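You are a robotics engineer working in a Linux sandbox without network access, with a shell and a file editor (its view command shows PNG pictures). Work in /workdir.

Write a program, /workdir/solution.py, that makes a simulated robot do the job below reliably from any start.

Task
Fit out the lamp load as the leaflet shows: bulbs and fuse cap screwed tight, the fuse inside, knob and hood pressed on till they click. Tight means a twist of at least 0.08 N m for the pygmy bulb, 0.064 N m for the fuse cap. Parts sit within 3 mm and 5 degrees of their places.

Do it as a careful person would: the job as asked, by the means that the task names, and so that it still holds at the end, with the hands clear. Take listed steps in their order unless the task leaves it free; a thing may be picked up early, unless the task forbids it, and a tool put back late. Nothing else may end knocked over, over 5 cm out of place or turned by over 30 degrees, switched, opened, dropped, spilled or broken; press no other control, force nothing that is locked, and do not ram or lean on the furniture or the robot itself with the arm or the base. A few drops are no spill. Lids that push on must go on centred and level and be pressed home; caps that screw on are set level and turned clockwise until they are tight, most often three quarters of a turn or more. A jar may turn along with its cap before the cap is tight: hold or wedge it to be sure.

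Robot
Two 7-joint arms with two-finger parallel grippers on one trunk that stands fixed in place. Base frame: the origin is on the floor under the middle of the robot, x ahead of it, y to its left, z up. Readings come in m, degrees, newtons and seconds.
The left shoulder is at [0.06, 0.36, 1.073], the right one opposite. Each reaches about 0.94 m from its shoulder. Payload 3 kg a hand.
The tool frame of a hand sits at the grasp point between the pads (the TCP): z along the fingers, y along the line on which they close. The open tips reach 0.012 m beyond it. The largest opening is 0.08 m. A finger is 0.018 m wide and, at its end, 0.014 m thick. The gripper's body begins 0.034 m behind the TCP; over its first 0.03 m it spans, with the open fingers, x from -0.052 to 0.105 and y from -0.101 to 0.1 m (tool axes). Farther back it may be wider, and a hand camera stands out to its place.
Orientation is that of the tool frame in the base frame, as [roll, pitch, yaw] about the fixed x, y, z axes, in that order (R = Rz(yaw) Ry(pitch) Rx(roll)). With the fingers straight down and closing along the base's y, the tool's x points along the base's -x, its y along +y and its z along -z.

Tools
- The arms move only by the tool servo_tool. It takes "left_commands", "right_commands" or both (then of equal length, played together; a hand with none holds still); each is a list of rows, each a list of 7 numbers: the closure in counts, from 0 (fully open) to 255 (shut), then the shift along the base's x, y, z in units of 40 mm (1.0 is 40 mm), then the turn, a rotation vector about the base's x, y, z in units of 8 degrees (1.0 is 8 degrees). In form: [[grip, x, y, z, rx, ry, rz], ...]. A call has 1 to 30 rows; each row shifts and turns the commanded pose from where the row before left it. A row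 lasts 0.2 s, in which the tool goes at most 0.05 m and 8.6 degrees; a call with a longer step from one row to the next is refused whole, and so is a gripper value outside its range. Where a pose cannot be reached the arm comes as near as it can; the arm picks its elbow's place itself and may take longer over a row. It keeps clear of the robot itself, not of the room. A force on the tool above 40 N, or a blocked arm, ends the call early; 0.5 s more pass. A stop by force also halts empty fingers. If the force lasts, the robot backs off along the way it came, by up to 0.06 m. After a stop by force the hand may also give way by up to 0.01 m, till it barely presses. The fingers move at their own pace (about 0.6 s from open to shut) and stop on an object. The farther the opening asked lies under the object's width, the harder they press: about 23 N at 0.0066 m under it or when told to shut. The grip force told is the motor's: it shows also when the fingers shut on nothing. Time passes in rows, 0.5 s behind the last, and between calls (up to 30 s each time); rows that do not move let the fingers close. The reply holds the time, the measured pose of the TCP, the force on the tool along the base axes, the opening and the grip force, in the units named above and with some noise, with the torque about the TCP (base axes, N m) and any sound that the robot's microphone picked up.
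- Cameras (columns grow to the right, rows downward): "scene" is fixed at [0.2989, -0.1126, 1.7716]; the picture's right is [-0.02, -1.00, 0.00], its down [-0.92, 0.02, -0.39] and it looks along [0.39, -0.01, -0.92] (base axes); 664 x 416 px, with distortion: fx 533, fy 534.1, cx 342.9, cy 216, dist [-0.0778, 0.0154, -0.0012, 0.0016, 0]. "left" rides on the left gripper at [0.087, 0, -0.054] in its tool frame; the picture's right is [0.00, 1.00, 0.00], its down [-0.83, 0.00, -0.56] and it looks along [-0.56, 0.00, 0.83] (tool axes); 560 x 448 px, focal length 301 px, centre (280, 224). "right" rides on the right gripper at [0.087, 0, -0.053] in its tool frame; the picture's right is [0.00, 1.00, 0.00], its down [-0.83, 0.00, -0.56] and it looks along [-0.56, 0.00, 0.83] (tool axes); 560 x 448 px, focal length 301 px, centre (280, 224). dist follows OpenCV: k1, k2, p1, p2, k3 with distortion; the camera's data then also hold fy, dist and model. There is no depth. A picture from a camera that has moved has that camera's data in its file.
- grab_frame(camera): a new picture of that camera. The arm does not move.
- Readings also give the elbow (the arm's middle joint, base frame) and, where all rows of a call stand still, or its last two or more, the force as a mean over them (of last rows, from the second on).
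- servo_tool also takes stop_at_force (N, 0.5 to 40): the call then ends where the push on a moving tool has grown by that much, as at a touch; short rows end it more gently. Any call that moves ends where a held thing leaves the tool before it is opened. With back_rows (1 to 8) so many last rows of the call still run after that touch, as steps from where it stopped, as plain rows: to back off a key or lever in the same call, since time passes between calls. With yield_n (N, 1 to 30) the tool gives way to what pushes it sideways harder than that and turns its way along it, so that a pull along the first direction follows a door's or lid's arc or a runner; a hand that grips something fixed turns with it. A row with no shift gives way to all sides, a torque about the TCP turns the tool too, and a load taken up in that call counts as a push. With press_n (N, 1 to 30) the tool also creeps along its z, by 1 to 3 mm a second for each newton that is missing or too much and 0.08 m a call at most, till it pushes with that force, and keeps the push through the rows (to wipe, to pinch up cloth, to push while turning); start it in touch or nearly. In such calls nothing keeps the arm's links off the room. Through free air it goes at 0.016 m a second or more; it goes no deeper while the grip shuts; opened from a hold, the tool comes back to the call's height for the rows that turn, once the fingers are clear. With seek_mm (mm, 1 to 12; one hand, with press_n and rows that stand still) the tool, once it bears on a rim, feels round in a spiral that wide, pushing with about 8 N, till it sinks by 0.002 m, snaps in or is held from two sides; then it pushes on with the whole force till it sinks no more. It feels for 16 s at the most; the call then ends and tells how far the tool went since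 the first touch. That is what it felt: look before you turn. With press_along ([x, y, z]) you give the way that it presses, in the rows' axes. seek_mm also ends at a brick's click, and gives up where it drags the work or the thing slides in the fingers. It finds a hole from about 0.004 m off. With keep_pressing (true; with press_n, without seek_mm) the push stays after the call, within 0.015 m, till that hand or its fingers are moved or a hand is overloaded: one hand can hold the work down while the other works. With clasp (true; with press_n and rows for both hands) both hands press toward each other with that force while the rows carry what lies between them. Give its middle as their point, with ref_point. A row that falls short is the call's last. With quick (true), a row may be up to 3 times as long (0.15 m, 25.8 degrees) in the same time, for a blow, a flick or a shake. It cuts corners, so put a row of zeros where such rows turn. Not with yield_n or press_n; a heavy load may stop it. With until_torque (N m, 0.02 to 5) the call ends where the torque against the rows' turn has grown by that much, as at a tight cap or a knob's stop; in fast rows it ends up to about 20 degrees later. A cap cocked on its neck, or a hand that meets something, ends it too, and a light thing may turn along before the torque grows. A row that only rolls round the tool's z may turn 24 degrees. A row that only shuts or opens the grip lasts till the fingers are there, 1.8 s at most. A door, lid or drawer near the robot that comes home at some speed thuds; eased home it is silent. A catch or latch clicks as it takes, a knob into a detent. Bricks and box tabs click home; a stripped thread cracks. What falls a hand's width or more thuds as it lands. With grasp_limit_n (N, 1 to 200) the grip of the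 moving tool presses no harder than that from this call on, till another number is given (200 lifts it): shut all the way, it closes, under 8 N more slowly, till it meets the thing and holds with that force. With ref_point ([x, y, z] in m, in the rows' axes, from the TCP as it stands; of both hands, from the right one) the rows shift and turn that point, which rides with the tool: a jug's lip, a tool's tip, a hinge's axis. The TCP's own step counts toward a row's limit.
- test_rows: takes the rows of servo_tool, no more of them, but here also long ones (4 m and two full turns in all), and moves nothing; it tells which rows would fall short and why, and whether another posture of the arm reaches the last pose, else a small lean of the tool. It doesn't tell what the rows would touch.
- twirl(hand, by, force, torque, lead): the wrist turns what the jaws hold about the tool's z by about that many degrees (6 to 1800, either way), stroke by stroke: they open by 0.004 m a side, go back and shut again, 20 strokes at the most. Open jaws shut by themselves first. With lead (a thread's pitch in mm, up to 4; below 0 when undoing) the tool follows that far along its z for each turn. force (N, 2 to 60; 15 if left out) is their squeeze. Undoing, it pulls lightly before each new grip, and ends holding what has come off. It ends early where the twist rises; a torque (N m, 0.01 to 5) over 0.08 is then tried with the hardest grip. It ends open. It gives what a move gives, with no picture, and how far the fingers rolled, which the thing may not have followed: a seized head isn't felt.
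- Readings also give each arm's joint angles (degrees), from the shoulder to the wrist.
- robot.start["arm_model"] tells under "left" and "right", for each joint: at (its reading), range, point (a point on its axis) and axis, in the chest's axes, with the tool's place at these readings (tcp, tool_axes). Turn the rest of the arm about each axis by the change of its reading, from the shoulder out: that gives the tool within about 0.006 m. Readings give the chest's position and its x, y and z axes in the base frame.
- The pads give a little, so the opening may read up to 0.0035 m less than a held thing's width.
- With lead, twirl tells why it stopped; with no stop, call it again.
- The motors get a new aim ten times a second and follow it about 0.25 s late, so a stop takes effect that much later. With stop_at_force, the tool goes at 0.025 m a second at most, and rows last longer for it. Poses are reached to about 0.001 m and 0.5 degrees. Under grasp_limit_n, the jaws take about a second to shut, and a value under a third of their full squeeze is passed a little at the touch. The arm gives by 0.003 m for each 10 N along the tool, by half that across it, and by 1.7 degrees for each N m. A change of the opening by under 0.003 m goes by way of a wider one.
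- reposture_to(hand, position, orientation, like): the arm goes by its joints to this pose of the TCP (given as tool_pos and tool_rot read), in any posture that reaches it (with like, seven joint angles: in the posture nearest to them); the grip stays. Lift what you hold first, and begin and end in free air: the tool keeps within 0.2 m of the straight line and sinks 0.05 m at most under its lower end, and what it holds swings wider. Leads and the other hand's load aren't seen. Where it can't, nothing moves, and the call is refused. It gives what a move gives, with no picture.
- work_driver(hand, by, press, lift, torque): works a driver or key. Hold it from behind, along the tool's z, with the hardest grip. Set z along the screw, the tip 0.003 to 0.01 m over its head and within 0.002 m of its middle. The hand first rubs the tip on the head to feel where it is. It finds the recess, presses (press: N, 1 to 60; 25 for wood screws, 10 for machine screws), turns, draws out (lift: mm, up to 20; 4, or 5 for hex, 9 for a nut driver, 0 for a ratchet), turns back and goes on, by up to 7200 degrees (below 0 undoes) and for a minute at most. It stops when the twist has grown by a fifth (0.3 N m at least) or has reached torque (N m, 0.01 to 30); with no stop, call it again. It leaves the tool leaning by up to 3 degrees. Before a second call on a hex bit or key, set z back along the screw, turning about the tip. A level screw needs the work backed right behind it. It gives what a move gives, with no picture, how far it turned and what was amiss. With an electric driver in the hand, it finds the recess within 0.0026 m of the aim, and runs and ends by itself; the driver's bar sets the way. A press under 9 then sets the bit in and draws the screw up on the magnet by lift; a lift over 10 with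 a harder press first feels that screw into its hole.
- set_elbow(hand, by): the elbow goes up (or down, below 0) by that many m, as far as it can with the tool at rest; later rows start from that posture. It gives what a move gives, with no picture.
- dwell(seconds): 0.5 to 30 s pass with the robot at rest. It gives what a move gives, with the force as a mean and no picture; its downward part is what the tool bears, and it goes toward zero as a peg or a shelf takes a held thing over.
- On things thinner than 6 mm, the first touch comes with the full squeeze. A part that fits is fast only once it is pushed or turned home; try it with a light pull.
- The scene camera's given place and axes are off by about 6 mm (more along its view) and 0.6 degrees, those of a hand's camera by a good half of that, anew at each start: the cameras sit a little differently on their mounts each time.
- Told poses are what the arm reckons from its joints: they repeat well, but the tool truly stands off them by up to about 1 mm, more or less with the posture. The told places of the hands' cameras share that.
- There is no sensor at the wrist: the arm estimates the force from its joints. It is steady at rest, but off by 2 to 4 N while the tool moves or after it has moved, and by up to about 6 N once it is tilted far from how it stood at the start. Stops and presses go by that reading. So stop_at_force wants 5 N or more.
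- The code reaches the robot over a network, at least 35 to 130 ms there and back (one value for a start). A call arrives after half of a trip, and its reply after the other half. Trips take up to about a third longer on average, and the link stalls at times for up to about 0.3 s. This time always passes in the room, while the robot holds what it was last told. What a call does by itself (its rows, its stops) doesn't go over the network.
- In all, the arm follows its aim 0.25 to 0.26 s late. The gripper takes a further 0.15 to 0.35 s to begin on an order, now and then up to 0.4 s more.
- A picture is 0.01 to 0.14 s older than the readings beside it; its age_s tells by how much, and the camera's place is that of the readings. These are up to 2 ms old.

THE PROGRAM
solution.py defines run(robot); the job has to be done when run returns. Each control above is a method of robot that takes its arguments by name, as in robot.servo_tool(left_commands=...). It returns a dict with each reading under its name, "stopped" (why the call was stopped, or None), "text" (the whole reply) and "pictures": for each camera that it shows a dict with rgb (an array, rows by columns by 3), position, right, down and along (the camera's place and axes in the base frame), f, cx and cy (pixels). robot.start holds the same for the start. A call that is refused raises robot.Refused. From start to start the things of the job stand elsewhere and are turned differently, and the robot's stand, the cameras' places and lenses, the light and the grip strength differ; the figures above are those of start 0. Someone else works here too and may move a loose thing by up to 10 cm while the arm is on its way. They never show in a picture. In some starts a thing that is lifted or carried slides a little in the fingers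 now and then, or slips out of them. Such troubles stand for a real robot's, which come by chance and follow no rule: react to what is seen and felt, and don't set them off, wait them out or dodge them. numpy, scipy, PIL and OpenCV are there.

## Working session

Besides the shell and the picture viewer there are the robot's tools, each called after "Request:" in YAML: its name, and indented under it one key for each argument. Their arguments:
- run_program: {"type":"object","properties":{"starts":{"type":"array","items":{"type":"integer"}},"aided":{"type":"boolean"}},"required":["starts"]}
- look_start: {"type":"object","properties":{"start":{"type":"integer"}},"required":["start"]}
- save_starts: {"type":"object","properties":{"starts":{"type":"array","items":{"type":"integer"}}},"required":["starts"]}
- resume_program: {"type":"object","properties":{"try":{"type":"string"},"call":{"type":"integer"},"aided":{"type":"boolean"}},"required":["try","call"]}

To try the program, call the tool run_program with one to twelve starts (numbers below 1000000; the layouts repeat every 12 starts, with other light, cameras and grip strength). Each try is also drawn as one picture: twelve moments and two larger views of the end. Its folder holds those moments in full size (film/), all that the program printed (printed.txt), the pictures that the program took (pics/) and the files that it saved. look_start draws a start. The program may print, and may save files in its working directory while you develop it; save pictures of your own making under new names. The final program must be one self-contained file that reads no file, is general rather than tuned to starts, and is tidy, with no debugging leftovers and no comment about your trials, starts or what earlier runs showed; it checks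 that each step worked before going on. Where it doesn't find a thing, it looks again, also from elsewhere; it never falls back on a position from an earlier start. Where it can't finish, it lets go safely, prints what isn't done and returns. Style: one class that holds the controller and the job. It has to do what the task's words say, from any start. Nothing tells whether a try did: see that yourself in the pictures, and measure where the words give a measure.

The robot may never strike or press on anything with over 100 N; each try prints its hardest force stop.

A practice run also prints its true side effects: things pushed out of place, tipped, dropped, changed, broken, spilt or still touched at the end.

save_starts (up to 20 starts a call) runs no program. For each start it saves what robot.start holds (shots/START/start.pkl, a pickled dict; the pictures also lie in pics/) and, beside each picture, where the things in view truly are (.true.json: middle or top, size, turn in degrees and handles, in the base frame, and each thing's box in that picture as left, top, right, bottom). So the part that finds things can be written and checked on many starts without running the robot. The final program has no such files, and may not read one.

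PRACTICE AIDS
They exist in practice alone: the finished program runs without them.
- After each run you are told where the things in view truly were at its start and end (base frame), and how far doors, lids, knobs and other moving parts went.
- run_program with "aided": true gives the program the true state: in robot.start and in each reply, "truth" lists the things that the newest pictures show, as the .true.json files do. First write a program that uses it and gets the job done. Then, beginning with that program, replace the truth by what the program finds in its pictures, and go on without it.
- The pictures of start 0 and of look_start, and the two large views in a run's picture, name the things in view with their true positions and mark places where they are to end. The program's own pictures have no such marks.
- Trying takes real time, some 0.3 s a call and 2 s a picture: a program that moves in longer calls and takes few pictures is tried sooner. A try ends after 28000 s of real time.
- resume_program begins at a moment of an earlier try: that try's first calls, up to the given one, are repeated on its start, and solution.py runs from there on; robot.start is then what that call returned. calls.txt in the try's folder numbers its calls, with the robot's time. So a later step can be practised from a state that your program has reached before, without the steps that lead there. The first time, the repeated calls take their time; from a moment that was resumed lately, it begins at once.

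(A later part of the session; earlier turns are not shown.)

```bash
cd /workdir/dev; cat build.sh; wc -l src/*; cat src/a_geom.py src/b_vision.py
```

```text
#!/bin/bash
# build.sh [clean | hookfile]
cd /workdir/dev/src
cat a_geom.py b_vision.py c_job.py d_job.py > ../core.py
python3 - "$1" <<'P'
import sys, textwrap
core = open('../core.py').read(); arg = sys.argv[1]
if arg != 'clean':
    hook = textwrap.indent(open('/workdir/dev/' + arg).read(), '    ').strip() if arg else 'pass'
    core += open('z_debug.py').read().replace('HOOK', hook)
compile(core, 'solution.py', 'exec')
open('/workdir/solution.py', 'w').write(core)
P
  189 src/a_geom.py
  192 src/b_vision.py
  291 src/c_job.py
  284 src/d_job.py
   68 src/z_debug.py
 1024 total
"""Fit out the lamp load: three bulbs, the fuse, its cap, the knob and the hood.

The left arm does the job with its hand camera. Every thing is modelled as a few convex
pieces, which serve to find it in pictures, to tell what hides it, and to keep the hand clear.
Poses are 4 x 4 matrices in metres; shapes are written in millimetres.
"""
from itertools import product
from types import SimpleNamespace as Record

import cv2
import numpy as np
from numpy.linalg import inv, norm
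from scipy.optimize import least_squares
from scipy.spatial import ConvexHull
from scipy.spatial.transform import Rotation

MM = 1e-3
DEG = np.pi / 180


# ---------------------------------------------------------------- poses

def frame(position=(0, 0, 0), rotation=np.eye(3)):
    pose = np.eye(4)
    pose[:3, :3], pose[:3, 3] = rotation, position
    return pose


def shift(x=0.0, y=0.0, z=0.0):
    return frame((x, y, z))


def rotation_by(vector):
    return cv2.Rodrigues(np.array(vector, float))[0]


def turn(x=0.0, y=0.0, z=0.0):
    return frame(rotation=rotation_by(np.array([x, y, z]) * DEG))


def nudge(pose, step):
    """The pose shifted by step[:3] and turned about its own origin by step[3:]."""
    return frame(pose[:3, 3] + step[:3], rotation_by(step[3:]) @ pose[:3, :3])


def step_between(start, end):
    vector = Rotation.from_matrix(end[:3, :3] @ start[:3, :3].T).as_rotvec()
    return np.r_[end[:3, 3] - start[:3, 3], vector]


def apply(pose, points):
    return np.asarray(points) @ pose[:3, :3].T + pose[:3, 3]


def hand_down(yaw, lean):
    """Fingers down and closing along y, leant forward by lean, then turned by yaw."""
    return turn(z=yaw) @ turn(y=180 - lean)


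def heading(pose):
    return np.arctan2(-pose[0, 1], pose[1, 1]) / DEG


def tilt(pose):
    return np.arccos(np.clip(pose[2, 2], -1, 1)) / DEG


def upright(pose, height):
    return shift(pose[0, 3], pose[1, 3], height) @ turn(z=heading(pose))


def wrist_heading(tool):
    """The tool's heading, counted within the span that the last joint can turn."""
    return (heading(tool) - 110) % 360 - 250


def path_between(start, end, pace):
    """Poses from start to end, at most pace apart, that swing the wrist the way it can go."""
    first, last = wrist_heading(start), wrist_heading(end)
    lean = step_between(turn(z=-first) @ frame(rotation=start[:3, :3]), turn(z=-last) @ frame(rotation=end[:3, :3]))
    way = end[:3, 3] - start[:3, 3]
    count = int(max(norm(way) / pace, np.hypot(last - first, norm(lean) / DEG) / 8)) + 1
    return [frame(start[:3, 3] + share * way) @ turn(z=first + share * (last - first))
            @ nudge(turn(z=-first) @ frame(rotation=start[:3, :3]), share * lean)
            for share in np.arange(1, count + 1) / count]


def grid(*spans, step):
    """All points, step apart, within the given (low, high) spans."""
    axes = [np.linspace(low, high, int((high - low) / step) // 2 * 2 + 1) if high - low >= 2 * step
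            else [(low + high) / 2] for low, high in spans]
    return np.stack(np.meshgrid(*axes), -1).reshape(-1, len(spans))


# ---------------------------------------------------------------- shapes

def lathe(*profile, x=0.0, y=0.0):
    """Points of a round body from (radius, height) pairs."""
    angle = np.arange(32) * np.pi / 16
    return np.vstack([np.c_[x + r * np.cos(angle), y + r * np.sin(angle), np.full(32, z)]
                      for r, z in profile])


def block(xs, ys, zs):
    return np.array([(x, y, z) for x in xs for y in ys for z in zs], float)


def skin(points, triangles, spacing):
    """Evenly spread points on a surface of triangles."""
    found = []
    for a, b, c in points[triangles]:
        n = int(max(norm(b - a), norm(c - a), norm(c - b)) / spacing) + 1
        i, j = np.nonzero(np.add.outer(np.arange(n + 1), np.arange(n + 1)) <= n)
        found.append(a + (np.outer(i, b - a) + np.outer(j, c - a)) / n)
    found = np.vstack(found)
    return found[np.unique(np.round(found / spacing), axis=0, return_index=True)[1]]


def shape(solids, marks=(), spacing=3.0):
    """A thing's model: convex solids, and flat marks whose outlines show on it."""
    solids = [np.asarray(points) * MM for points in solids]
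    hulls = [ConvexHull(points) for points in solids]
    corners = np.vstack(solids)
    return Record(
        outlines=solids + [np.asarray(points) * MM for points in marks],
        planes=[np.unique(hull.equations.round(6), axis=0) for hull in hulls],
        bounds=[(points.min(0), points.max(0)) for points in solids],
        skin=np.vstack([skin(p, h.simplices, spacing * MM) for p, h in zip(solids, hulls)]),
        corners=corners, middle=(corners.min(0) + corners.max(0)) / 2, size=np.ptp(corners, axis=0))


SOCKETS = [(21.8, -44.0), (21.8, 44.0), (21.8, 0.0)]
HOLDER = (-29.4, 57.9)
SHAFT = (-29.5, -58.3)
RACK_HOLES = [-70.5, -23.5, 23.5, 70.5]

CASE = shape(
    [block((-51.2, 51.2), (-94, 94), (1, 37)),
     np.vstack([block((-1.4, 44.2), (-70.8, 70.8), (37, 42)), block((0.6, 42.2), (-68.8, 68.8), (44,))]),
     lathe((7.8, 38.7), (7.8, 55.5), x=HOLDER[0], y=HOLDER[1]),
     lathe((10.9, 37), (10.9, 38.7), x=HOLDER[0], y=HOLDER[1]),
     lathe((2.9, 41), (2.9, 54.2), (2.3, 55.2), x=SHAFT[0], y=SHAFT[1]),
     lathe((5.25, 37), (5.25, 41), x=SHAFT[0], y=SHAFT[1])]
    + [lathe((13.55, 44), (13.55, 65), x=x, y=y) for x, y in SOCKETS],
    [lathe((13.55, 65), x=x, y=y) for x, y in SOCKETS], spacing=4)
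RACK = shape([block((-95, 95), (-20, 20), (0, 16))], [block((-95, 95), (-20, 20), (16,))], spacing=4)
BULB = shape([lathe((7, 18.8), (13, 31.5), (13, 45.7), (11, 50), (7.3, 52.5), (2, 53.9)),
              lathe((2.9, 0), (6.6, 4.1), (6.6, 18.8))])
FUSE = shape([lathe((3.05, 0), (3.05, 31.4))], [lathe((3.05, 6)), lathe((3.05, 25.7))], spacing=2)
CAP = shape([lathe((11.6, 0), (11.6, 26.7))], [lathe((11.6, 26.7))])
KNOB = shape([lathe((12.1, 0), (12.1, 17.5))], [lathe((9.1, 18))])
HOOD = shape([block((-74, 74), (-26.5, 26.5), (0, 80))], spacing=4)
LEAFLET = shape([np.vstack([block((0, 3), (-420, 0), (0,)), block((140, 143), (-420, 0), (265,))]),
                 block((0, 193), (-420, 0), (0, 1.5))], spacing=8)

FINGER = shape([block((-9, 9), (0, 14), (-5, 12)),
                np.vstack([block((-9, 9), (8, 14.5), (-5,)), block((-11, 11), (19, 27), (-22,))]),
                np.vstack([block((-11, 11), (19, 27), (-22,)), block((-11, 11), (12, 30), (-35,))])])
PAD_EDGES = np.array([[(-9, 41.5, -4.5), (-9, 46.8, -4.5)], [(-9, 40, -3), (-9, 40, 1)],
                      [(-7, 48.3, -4.5), (4, 48.3, -4.5)], [(7, 50.3, -2.5), (7, 50.3, 8.8)],
                      [(7, 41.5, 11.8), (7, 48.3, 11.8)]]) * MM
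OPEN_PADS = Record(outlines=[*PAD_EDGES, *PAD_EDGES * (1, -1, 1)], planes=[], bounds=[])
PALM = shape([block((-22, 22), (-101, 101), (-105, -34)),
              block((-52, -22), (-18, 18), (-83, -45)),
              block((74, 113), (-19, 19), (-86, -47)),
              block((22, 90), (-10, 10), (-105, -70)),
              lathe((48, -105), (48, -150)),
              lathe((75, -150), (75, -270))], spacing=20)


def hand_bodies(tool, opening):
    """The gripper's (shape, pose) bodies."""
    return [(FINGER, tool @ shift(y=opening / 2)), (FINGER, tool @ turn(z=180) @ shift(y=opening / 2)),
            (PALM, tool)]


def gap(bodies, points, floor, enough):
    """The room between (shape, pose) bodies and some points or the floor, up to enough."""
    for model, pose in bodies:
        corners = apply(pose, model.corners)
        enough = min(enough, corners[:, 2].min() - floor)
        local = points[points[:, 2] > corners[:, 2].min() - enough]
        local = apply(inv(pose), local[((local > corners.min(0) - enough) & (local < corners.max(0) + enough)).all(1)])
        for planes, (low, high) in zip(model.planes, model.bounds):
            if enough <= 0:
                return 0.0
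            near = local[((local > low - enough) & (local < high + enough)).all(1)]
            enough = (near @ planes[:, :3].T + planes[:, 3]).max(1).min(initial=enough)
    return max(enough, 0.0)


# ---------------------------------------------------------------- pictures

def project(view, camera, points):
    seen = (points - camera[:3, 3]) @ camera[:3, :3]
    return view.centre + view.focal * seen[..., :2] / np.maximum(seen[..., 2:], 0.003)


def within(view, pixels, border):
    return ((pixels >= border) & (pixels < np.array(view.image.shape[1::-1]) - border)).all(-1)


def hidden(eye, points, model, pose, owners=-1):
    """Which points a thing hides from the eye; no solid hides the points that it owns."""
    start, points = apply(inv(pose), eye), apply(inv(pose), points)
    ends = points - (points - start) / norm(points - start, axis=1, keepdims=True) * 2.5 * MM
    blocked = np.zeros(len(points), bool)
    for index, (planes, (low, high)) in enumerate(zip(model.planes, model.bounds)):
        near = ((np.minimum(start, ends) < high + MM) & (np.maximum(start, ends) > low - MM)).all(1)
        near &= ~blocked & (owners != index)
        if near.any():
            a = planes[:, :3] @ start + planes[:, 3] - 0.5 * MM
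            b = ends[near] @ planes[:, :3].T + planes[:, 3] - 0.5 * MM
            crossing = a / np.where(a == b, 1e-12, a - b)
            enter = np.where((a > 0) & (b <= 0), crossing, 0).max(1)
            leave = np.where((a <= 0) & (b > 0), crossing, 1).min(1)
            blocked[near] = (enter < leave) & ~((a > 0) & (b > 0)).any(1)
    return blocked


def trace(view, camera, model, pose, others=(), spacing=3.0):
    """Visible points on a thing's outlines, in its own frame, with their normals in the picture."""
    points, normals, owners = [], [], []
    for index, piece in enumerate(model.outlines):
        pixels = project(view, camera, apply(pose, piece))
        depth = np.maximum(apply(inv(camera) @ pose, piece)[:, 2], 0.003)
        a = cv2.convexHull(pixels.astype(np.float32), returnPoints=False).ravel()
        b = np.roll(a, -1)
        side = pixels[b] - pixels[a]
        length = norm(side, axis=1) + 1e-9
        run = np.r_[0, np.cumsum(length)]
        gap = max(spacing, run[-1] / 200)
        along = np.arange(gap / 2, run[-1], gap)
        k = np.searchsorted(run, along) - 1
        share = (along - run[k]) / length[k]
        share = share * depth[a[k]] / (share * depth[a[k]] + (1 - share) * depth[b[k]])
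        points.append(piece[a[k]] + share[:, None] * (piece[b[k]] - piece[a[k]]))
        normals.append(np.c_[side[k, 1], -side[k, 0]] / length[k, None])
        owners.append(np.full(len(k), index))
    points, normals, owners = np.vstack(points), np.vstack(normals), np.concatenate(owners)
    placed = apply(pose, points)
    keep = within(view, project(view, camera, placed), 6)
    keep[keep] = ~hidden(camera[:3, 3], placed[keep], model, pose, owners[keep])
    for other in others:
        keep[keep] = ~hidden(camera[:3, 3], placed[keep], *other)
    return points[keep], normals[keep]


def nearest_edges(image, pixels, normals, reach):
    """For each pixel, how far along its normal the most likely edge lies, and its strength."""
    steps = np.arange(-reach - 1.5, reach + 1.51, 0.25)
    tangents = normals[:, ::-1] * (-1, 1)
    profile = 0
    for aside in (-1, 0, 1):
        spots = (pixels + aside * tangents)[:, None] + steps[:, None] * normals[:, None]
        profile = profile + cv2.remap(image, spots.astype(np.float32), None, cv2.INTER_CUBIC) / 3
    slope, steps = norm(profile[:, 6:] - profile[:, :-6], axis=2), steps[3:-3]
    left, mid, right = slope[:, :-2], slope[:, 1:-1], slope[:, 2:]
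    merit = np.sqrt(mid) * np.exp(-0.5 * (steps[1:-1] / reach) ** 2) * ((mid >= left) & (mid > right))
    best = (np.arange(len(pixels)), merit.argmax(1))
    bend = np.minimum(left[best] - 2 * mid[best] + right[best], -1e-9)
    offsets = steps[1:-1][best[1]] + 0.125 * (left[best] - right[best]) / bend
    return offsets, mid[best] * (merit[best] > 0)


def read_picture(picture):
    """A picture with its camera, and maps that tell for eight directions how clear its edges are."""
    axes = np.array([picture['right'], picture['down'], picture['along']]).T
    image = cv2.GaussianBlur(picture['rgb'].astype(np.float32), (0, 0), 0.6)
    dx, dy = (cv2.Sobel(image, -1, *order) * 0.1875 for order in ((1, 0), (0, 1)))
    slopes = [norm(dx * np.cos(a) + dy * np.sin(a), axis=2) for a in np.arange(8, dtype=np.float32) * (np.pi / 8)]
    grain = float(np.median(slopes[0]))
    edges = [np.clip((slopes[k] - slopes[k - 4] - grain) / (slopes[k] + 5), 0, 1) for k in range(8)]
    return Record(image=image, grain=grain, edges=np.array([cv2.dilate(e, np.ones((3, 3))) for e in edges]),
                  camera=frame(picture['position'], Rotation.from_matrix(axes).as_matrix()),
                  focal=picture['f'], centre=np.array([picture['cx'], picture['cy']]) - 0.5)


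def tints(view, grey):
    """Masks of the colours that tell the things apart; grey is the colour of the worktop."""
    red, green, blue = np.log((view.image + 4) / (grey + 4)).transpose(2, 0, 1)
    around = cv2.medianBlur(view.image[..., 1].astype(np.uint8), 41).astype(np.float32)
    lighter = np.log((view.image[..., 1] + 4) / (around + 4))
    plain = (red - blue < 0.4) & (blue - red < 0.2)
    return dict(blue=blue - red > 0.35,
                red=(red - green > 0.7) & (red - green > 2.5 * (green - blue)),
                brown=(red - blue > 0.3) & (red - green < 1.6 * (green - blue)),
                pale=plain & (lighter > 0.12),
                plain=plain & (np.abs(lighter) > 0.1))


def leeway(pose, millimetres, degrees, pivot=None):
    """How far a pose may be off: spreads along and about the pivot frame's axes, as steps of the pose."""
    pivot = frame(pose[:3, 3]) if pivot is None else pivot
    axes, arm = pivot[:3, :3], pose[:3, 3] - pivot[:3, 3]
    steps = np.block([[axes, np.cross(axes.T, arm).T], [np.zeros((3, 3)), axes]])
    return steps * np.r_[np.multiply(millimetres, MM), np.multiply(degrees, DEG)]


def fit(model, start, freedom, views, others, mount, reaches, mount_freedom=np.zeros(6)):
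    """Fit a model's outlines to the edges of some views; if the camera's mount is free, the open pads too.

    Gives the pose, the mount, the share of the visible outline that lies on edges, and its length.
    """
    def unpack(x):
        return nudge(start, freedom @ x[:6]), mount @ nudge(np.eye(4), mount_freedom * x[6:])

    def misses(x):
        pose, mounted = unpack(x)
        return np.concatenate([
            ((project(view, view.camera @ mounted, apply(pose if moves else view.tool, points)) - found) * normals).sum(1)
            for view, moves, points, normals, found in matches])

    x = np.zeros(12)
    free = np.flatnonzero(np.r_[norm(freedom, axis=0), mount_freedom])
    for reach in reaches:
        pose, mounted = unpack(x)
        matches, clear, scale = [], [], []
        for view, moves in product(views, (True, False) if mount_freedom.any() else (True,)):
            camera = view.camera @ mounted
            body = (model, pose, view.fingers + others) if moves else (OPEN_PADS, view.tool)
            points, normals = trace(view, camera, *body)
            if len(points):
                placed = apply(body[1], points)
                pixels = project(view, camera, placed)
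                offsets, strength = nearest_edges(view.image, pixels, normals, reach)
                matches.append((view, moves, points, normals, pixels + offsets[:, None] * normals))
                clear.append(np.clip((strength - 2 * view.grain - 1) / 6, 0, 1))
                scale.append(0.3 + 0.15 * MM * view.focal / norm(placed - camera[:3, 3], axis=1))
        if not matches:
            return Record(pose=start, mount=mount, support=0.0, seen=0)
        clear, scale = np.concatenate(clear), np.concatenate(scale)
        miss = misses(x)
        slopes = np.array([(misses(x + 0.01 * np.eye(12)[k]) - miss) / 0.01 for k in free]).T
        step = np.zeros(len(free))
        for width in (reach / 2, reach / 3, reach / 4, reach / 6, reach / 6):
            weight = clear / (2 * scale) ** 2 / (1 + ((miss + slopes @ step) / np.maximum(scale, width)) ** 2)
            step = -np.linalg.solve((slopes.T * weight) @ slopes + np.eye(len(free)),
                                    (slopes.T * weight) @ miss + x[free])
        x[free] += step
    pose, mounted = unpack(x)
    return Record(pose=pose, mount=mounted, seen=len(clear),
                  support=float(np.mean(clear * (np.abs(misses(x)) < 2 * scale))))


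def scan(model, stances, spots, views, others, mount):
    """Try a model in each stance at each spot; gives the poses that match the edges best, best first."""
    results = []
    cells = np.floor((spots - spots.min(0, initial=9)) / (0.05, 0.05, 0.03))
    for cell, stance in product(np.unique(cells, axis=0), stances):
        local = spots[(cells == cell).all(1)]
        scores, count = np.zeros(len(local)), 0
        for view in views:
            camera = view.camera @ mount
            points, normals = trace(view, camera, model, frame(local.mean(0)) @ stance, view.fingers + others, 4)
            some = slice(None, None, len(points) // 60 + 1)
            ways = np.round(np.arctan2(normals[some, 1], normals[some, 0]) * 8 / np.pi).astype(int) % 8
            pixels = project(view, camera, local[:, None] + apply(stance, points[some]))
            u, v = np.clip(np.round(pixels), 0, np.array(view.image.shape[1::-1]) - 1).astype(int).T
            scores += view.edges[ways[:, None], v, u].sum(0)
            count += len(ways)
        results.append((scores.max() / (count + 4 * len(views)), frame(local[scores.argmax()]) @ stance))
    return [pose for _, pose in sorted(results, key=lambda result: -result[0])]


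def fit_to_blob(model, contour, view, camera):
    """The upright poses in which a model's silhouette best matches a blob's hull."""
    angle = np.arange(24) * np.pi / 12
    ways = np.array([np.cos(angle), np.sin(angle)])

    def placed(x):
        return frame(x[:3]) @ turn(z=x[3] / DEG)

    def misses(x):
        return (project(view, camera, apply(placed(x), model)) @ ways).max(0) - (contour @ ways).max(0)

    ray = camera[:3, :3] @ np.r_[(contour.mean(0) - view.centre) / view.focal, 1]
    middle = camera[:3, 3] + ray * view.focal * norm(np.ptp(model, axis=0)) / norm(np.ptp(contour, axis=0))
    best = min((least_squares(misses, np.r_[middle, yaw * DEG], x_scale=(1, 1, 1, 10)) for yaw in (0, 45, 90, 135)),
               key=lambda result: result.cost)
    return [placed(best.x), placed(best.x) @ turn(z=180)]
```

```bash
cd /workdir/dev; cat src/c_job.py
```

```text
# ---------------------------------------------------------------- the job

def kind(name, model, tint, width, holds, squeeze, clear, mouth, rest, home, pitch=0.0):
    """A kind of part, from millimetres.

    holds are the heights at which it may be gripped. The other heights are those of its foot over
    the worktop: clear of all beneath, at the mouth of its seat, set in, and screwed or pressed home.
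    """
    return dict(name=name, model=model, tint=tint, squeeze=squeeze, holds=np.multiply(holds, MM), width=width * MM,
                clear=clear * MM, mouth=mouth * MM, rest=rest * MM, home=home * MM, pitch=pitch * MM)


BULB_KIND = kind('bulb', BULB, 'pale', 25.4, (44, 41), 12, clear=65, mouth=65, rest=56, home=49, pitch=2.82)
FUSE_KIND = kind('fuse', FUSE, 'plain', 6, (31,), 12, clear=55.5, mouth=55.5, rest=40, home=39)
CAP_KIND = kind('fuse cap', CAP, 'red', 23.5, (24, 21), 12, clear=71, mouth=55.5, rest=50, home=47, pitch=1.5)
KNOB_KIND = kind('knob', KNOB, 'pale', 24, (17.5, 19), 200, clear=55.2, mouth=55.2, rest=41, home=41)
HOOD_KIND = kind('hood', HOOD, 'brown', 53, (70,), 200, clear=103, mouth=44, rest=37, home=37)

OPEN = 0.08
REACH = 0.707
ROOMY = 6 * MM
WORK_AREA = ((-0.19, 0.19), (-0.23, 0.23))
VIEWPOINTS = [((-0.045, -0.01, 0.02), 0.42, 0, -5), ((-0.02, 0.06, 0.035), 0.28, 35, 0),
              ((0, 0, 0.035), 0.21, -20, 22), ((0, 0, 0.035), 0.22, -90, 10), ((-0.03, -0.09, 0.035), 0.32, -50, 0)]


class LampLoadFitter:
    """Drives the left arm through the leaflet's steps and keeps track of where everything is."""

    def __init__(self, robot):
        self.robot = robot
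        self.reply = robot.start
        self.aim = self.measured()
        self.opening = OPEN
        self.clicked = False
        self.shoulder = np.add(robot.start['chest position'], robot.start['arm_model']['left']['point'][0])
        self.eye = inv(self.aim) @ read_picture(robot.start['pictures']['left']).camera
        self.mount = np.eye(4)
        self.origin = None
        self.floor = -np.inf
        self.grey = None

        def thing(**facts):
            return Record(parent=None, local=None, level=None, done=False, **facts)

        self.hand = thing(name='hand')
        self.case = thing(name='case', model=CASE, tint='blue')
        self.rack = thing(name='rack', model=RACK, tint='brown')
        self.leaflet = thing(name='leaflet', model=LEAFLET, tint=None)
        self.bulbs = [thing(**BULB_KIND) for _ in SOCKETS]
        self.fuse = thing(seat=HOLDER, **FUSE_KIND)
        self.cap = thing(seat=HOLDER, **CAP_KIND)
        self.knob = thing(seat=SHAFT, **KNOB_KIND)
        self.hood = thing(seat=(21.4, 0.0), **HOOD_KIND)
        self.parts = [*self.bulbs, self.fuse, self.cap, self.knob, self.hood]
        self.things = [self.case, self.rack, self.hood, self.leaflet, *self.parts[:-1]]

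    # ------------------------------------------------------------ where things are

    def pose_of(self, thing):
        return thing.local if thing.parent is None else self.pose_of(thing.parent) @ thing.local

    def put(self, thing, pose, parent=None):
        thing.parent = parent
        thing.local = pose if parent is None else inv(self.pose_of(parent)) @ pose

    def seat_of(self, part, height):
        return self.case.local @ shift(part.seat[0] * MM, part.seat[1] * MM, height) @ turn(z=-90)

    def is_located(self, thing):
        return thing.local is not None and (thing.parent is None or self.is_located(thing.parent))

    def located(self, *but):
        return [thing for thing in self.things if self.is_located(thing) and not any(thing is b for b in but)]

    def screens(self, thing):
        """The bodies that can hide a thing from the camera."""
        return [(other.model, self.pose_of(other)) for other in self.located(thing, self.hood, self.leaflet)]

    def obstacles(self, *but):
        return np.vstack([np.zeros((0, 3))] + [apply(self.pose_of(thing), thing.model.skin)
                                               for thing in self.located(*but) if thing.parent is not self.hand])

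    def load(self):
        return [part for part in self.parts if part.parent is self.hand]

    # ------------------------------------------------------------ moving

    def measured(self, side='left'):
        rotation = Rotation.from_euler('xyz', self.reply[f'{side}_tool_rot'], degrees=True)
        return frame(self.reply[f'{side}_tool_pos'], rotation.as_matrix())

    def row(self, step=np.zeros(6)):
        return [round(255 * (1 - self.opening / OPEN)), *step[:3] / 0.04, *step[3:] / DEG / 8]

    def rows_to(self, goal, pace):
        rows = []
        for pose in path_between(self.aim, goal, pace):
            rows.append(self.row(step_between(self.aim, pose)))
            self.aim = pose
        return rows

    def play(self, rows, **options):
        """Play rows on the left arm; False if something stopped them."""
        for first in range(0, len(rows), 30):
            self.reply = self.robot.servo_tool(left_commands=rows[first:first + 30], **options)
            self.clicked |= any(line.startswith('heard') and ('snap' in line or 'click' in line)
                                for line in self.reply['text'].splitlines())
            self.hand.local = self.measured()
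            if self.reply['stopped']:
                self.aim = self.measured()
                return False
        return True

    def move(self, goal, pace=0.01, **options):
        return self.play(self.rows_to(goal, pace) + [self.row()], **options)

    def settle(self, goal):
        """Go to a pose close by and take out what the arm lacks of it."""
        self.move(goal, 0.004)
        miss = step_between(self.measured(), goal)
        if norm(miss[:3]) > 0.35 * MM or norm(miss[3:]) > 0.35 * DEG:
            self.aim = self.measured()
            self.move(goal, 0.004)

    def lower(self, goal, pace, force):
        """Go on to the goal until something resists twice; gives how far above the goal the hand ends."""
        for _ in range(2):
            if self.play(self.rows_to(goal, pace), stop_at_force=force) or self.push() > 0.6 * force:
                break
        return self.measured()[2, 3] - goal[2, 3]

    def push(self):
        return self.reply['left_contact_force'][2]

    def set_fingers(self, opening, **options):
        self.opening = opening
        self.play([self.row()], **options)

    def travel(self, goal, opening=None):
        """Go to a pose in free air by the lowest way that is clear; False if stopped on the way."""
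        points = self.obstacles()
        width = max(self.reply['left_grip_width'], opening or 0)
        pace = 0.03 if self.load() else 0.045

        def is_clear(tool):
            bodies = hand_bodies(tool, width) + [(part.model, tool @ part.local) for part in self.load()]
            return gap(bodies, points, self.floor, 9 * MM) > 8 * MM

        for height in min(self.aim[2, 3], goal[2, 3]) + np.arange(0, 0.3, 0.01):
            start, end = (shift(z=max(0, height - pose[2, 3])) @ pose for pose in (self.aim, goal))
            if all(is_clear(tool) for tool in [start, *path_between(start, end, 0.012)]):
                break
        else:
            raise RuntimeError('there is no clear way for the hand')
        rows = self.rows_to(start, 0.015) + [self.row()] if height > self.aim[2, 3] else []
        self.opening = self.opening if opening is None else opening
        rows += self.rows_to(end, pace) + [self.row()]
        if height > goal[2, 3]:
            rows += self.rows_to(goal, 0.015) + [self.row()]
        return self.play(rows + [self.row()])

    def park_right_hand(self):
        way = self.shoulder * (1, -1, 1) + (0.39, -0.04, 0.01) - self.measured('right')[:3, 3]
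        count = int(norm(way) / 0.045) + 1
        self.robot.servo_tool(right_commands=[[0, *way / count / 0.04, 0, 0, 0]] * count)

    # ------------------------------------------------------------ looking

    def look(self):
        view = read_picture(self.robot.grab_frame(camera='left')['pictures']['left'])
        view.tool = self.hand.local = view.camera @ inv(self.eye)
        view.fingers = hand_bodies(view.tool, self.reply['left_grip_width'])[:2]
        return view

    def look_at(self, target, distance, yaw, lean):
        tool = hand_down(yaw, lean)
        tool[:3, 3] = target - apply(tool @ self.eye, (0, 0, distance))
        for _ in range(2):
            if self.travel(tool, OPEN):
                break
        return self.look()

    def look_round(self, viewpoints):
        return [self.look_at(self.origin + offset, *rest) for offset, *rest in viewpoints]

    def find_case(self):
        """Find the blue case, then measure it and the camera's mount from several sides."""
        for ahead, aside in ((0.7, -0.3), (0.65, -0.1), (0.6, -0.5), (0.55, -0.3)):
            view = self.look_at(self.shoulder + (ahead, aside, -0.3), 0.42, 0, -5)
            blue = tints(view, np.median(view.image.reshape(-1, 3), axis=0))['blue']
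            blobs = cv2.findContours(blue.astype(np.uint8), cv2.RETR_EXTERNAL, cv2.CHAIN_APPROX_NONE)[0]
            fits = [fit(CASE, pose, leeway(pose, (10, 10, 20), (1, 1, 4)), [view], [], self.mount, (6, 4, 3, 2))
                    for blob in sorted(blobs, key=cv2.contourArea)[-3:] if cv2.contourArea(blob) > 1000
                    for pose in fit_to_blob(CASE.outlines[0], blob[:, 0].astype(float), view, view.camera)]
            best = max(fits, key=lambda result: result.support * (result.seen > 100), default=None)
            if best and best.support > 0.65:
                break
        else:
            raise RuntimeError('the case was not found')
        pose = self.case.local = upright(best.pose, best.pose[2, 3])
        self.origin, self.floor = pose[:3, 3], pose[2, 3]
        views = [view] + self.look_round(VIEWPOINTS[1:])
        best = fit(CASE, pose, leeway(pose, (10, 10, 10), (0.1, 0.1, 3)), views, [], self.mount,
                   (20, 14, 10, 7, 5, 3, 2, 2), np.repeat([4 * MM, 0.6 * DEG], 3))
        if best.support < 0.6:
            raise RuntimeError('the case could not be measured')
        self.case.local, self.mount = best.pose, best.mount
        self.floor = self.case.level = best.pose[2, 3]
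        u, v = project(view, view.camera, self.origin + grid(*WORK_AREA, (0, 0), step=0.01)).astype(int).T
        self.grey = np.median(view.image[v.clip(0, view.image.shape[0] - 1), u.clip(0, view.image.shape[1] - 1)], axis=0)
        return views

    def refine(self, thing, pose, views):
        """Fit a thing that rests somewhere, starting close to its pose."""
        if thing.level is None:
            freedom = leeway(pose, (3, 3, 2), (8, 8, 8), frame(apply(pose, thing.model.middle)))
        else:
            freedom = leeway(pose, (3, 3, 0.4), (0.15, 0.15, 2))
        result = fit(thing.model, pose, freedom, views, self.screens(thing), self.mount, (4, 3, 2, 2))
        result.support *= result.seen / (result.seen + 3)
        return result

    def track(self, thing, views):
        """Follow a thing that should be about where it was; False if it isn't seen there."""
        if not self.is_located(thing):
            return False
        pose = self.pose_of(thing)
        pose = pose if thing.level is None else upright(pose, thing.level)
        step = 2 * min(norm(view.camera[:3, 3] - pose[:3, 3]) / view.focal for view in views)
        spots = pose[:3, 3] + grid((-4 * MM, 4 * MM), (-4 * MM, 4 * MM), (0, 0), step=min(step, 2 * MM))
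        guess = scan(thing.model, [frame(rotation=pose[:3, :3])], spots, views, self.screens(thing), self.mount)[0]
        best = max((self.refine(thing, start, views) for start in (pose, guess)), key=lambda result: result.support)
        if best.support > 0.45:
            self.put(thing, best.pose, thing.parent)
        return best.support > 0.45

    def likely_places(self, thing, views):
        """Where to try a thing, the likeliest first: (spots, stances, what it would rest on)."""
        if thing is self.leaflet:
            spots = self.origin + grid((-0.2, 0.15), (-0.3, -0.18), (0, 0), step=3 * MM)
            yield spots * (1, 1, 0) + (0, 0, self.floor), [turn(z=yaw) for yaw in range(-9, 10, 3)], None
            return
        if thing.name in ('bulb', 'fuse') and self.rack.local is not None:
            for hole in RACK_HOLES:
                spot = apply(self.rack.local, [(hole * MM, 0, 0)]) * (1, 1, 0) + (0, 0, self.floor + 4 * MM)
                if all(norm(self.pose_of(other)[:3, 3] - spot) > 0.01 for other in self.located()):
                    yield spot, [np.eye(4)], self.rack
        spots = (self.origin + grid(*WORK_AREA, (0, 0), step=2.5 * MM)) * (1, 1, 0) + (0, 0, self.floor)
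        votes = np.zeros(len(spots))
        for view in views:
            mask = cv2.dilate(tints(view, self.grey)[thing.tint].astype(np.uint8), np.ones((13, 13)))
            pixels = project(view, view.camera @ self.mount, spots + (0, 0, thing.model.middle[2]))
            seen = within(view, pixels, 1)
            votes[seen] += mask[tuple(pixels[seen].astype(int).T[::-1])] - 0.6
        span = dict(case=360, rack=180, hood=180).get(thing.name, 1)
        yield spots[votes > 0], [turn(z=yaw) for yaw in range(0, span, 4)], None

    def search(self, thing, views):
        """Look for a thing all over the work area."""
        thing.local = None
        for spots, stances, parent in self.likely_places(thing, views):
            tries = scan(thing.model, stances, spots, views, self.screens(thing), self.mount)[:5]
            thing.level = spots[0, 2] if tries else None
            best = max((self.refine(thing, pose, views) for pose in tries), key=lambda r: r.support, default=None)
            if best and best.support > 0.5:
                self.put(thing, best.pose, parent)
                return True
        return False

    def survey(self, views=None):
        """Bring the places of the loose things up to date; look from all sides if one has moved."""
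        loose = [thing for thing in self.things if not thing.done]
        if views is None:
            views = self.look_round(VIEWPOINTS[:1])
            if all(self.track(thing, views) for thing in loose if thing is not self.leaflet):
                return
            views += self.look_round(VIEWPOINTS[1:])
        missing = []
        for thing in loose:
            if not self.track(thing, views):
                if thing is self.case or thing is self.rack:
                    self.search(thing, views)
                else:
                    missing.append(thing)
        for thing in missing:
            thing.local = None
        for thing in missing:
            self.search(thing, views)
```

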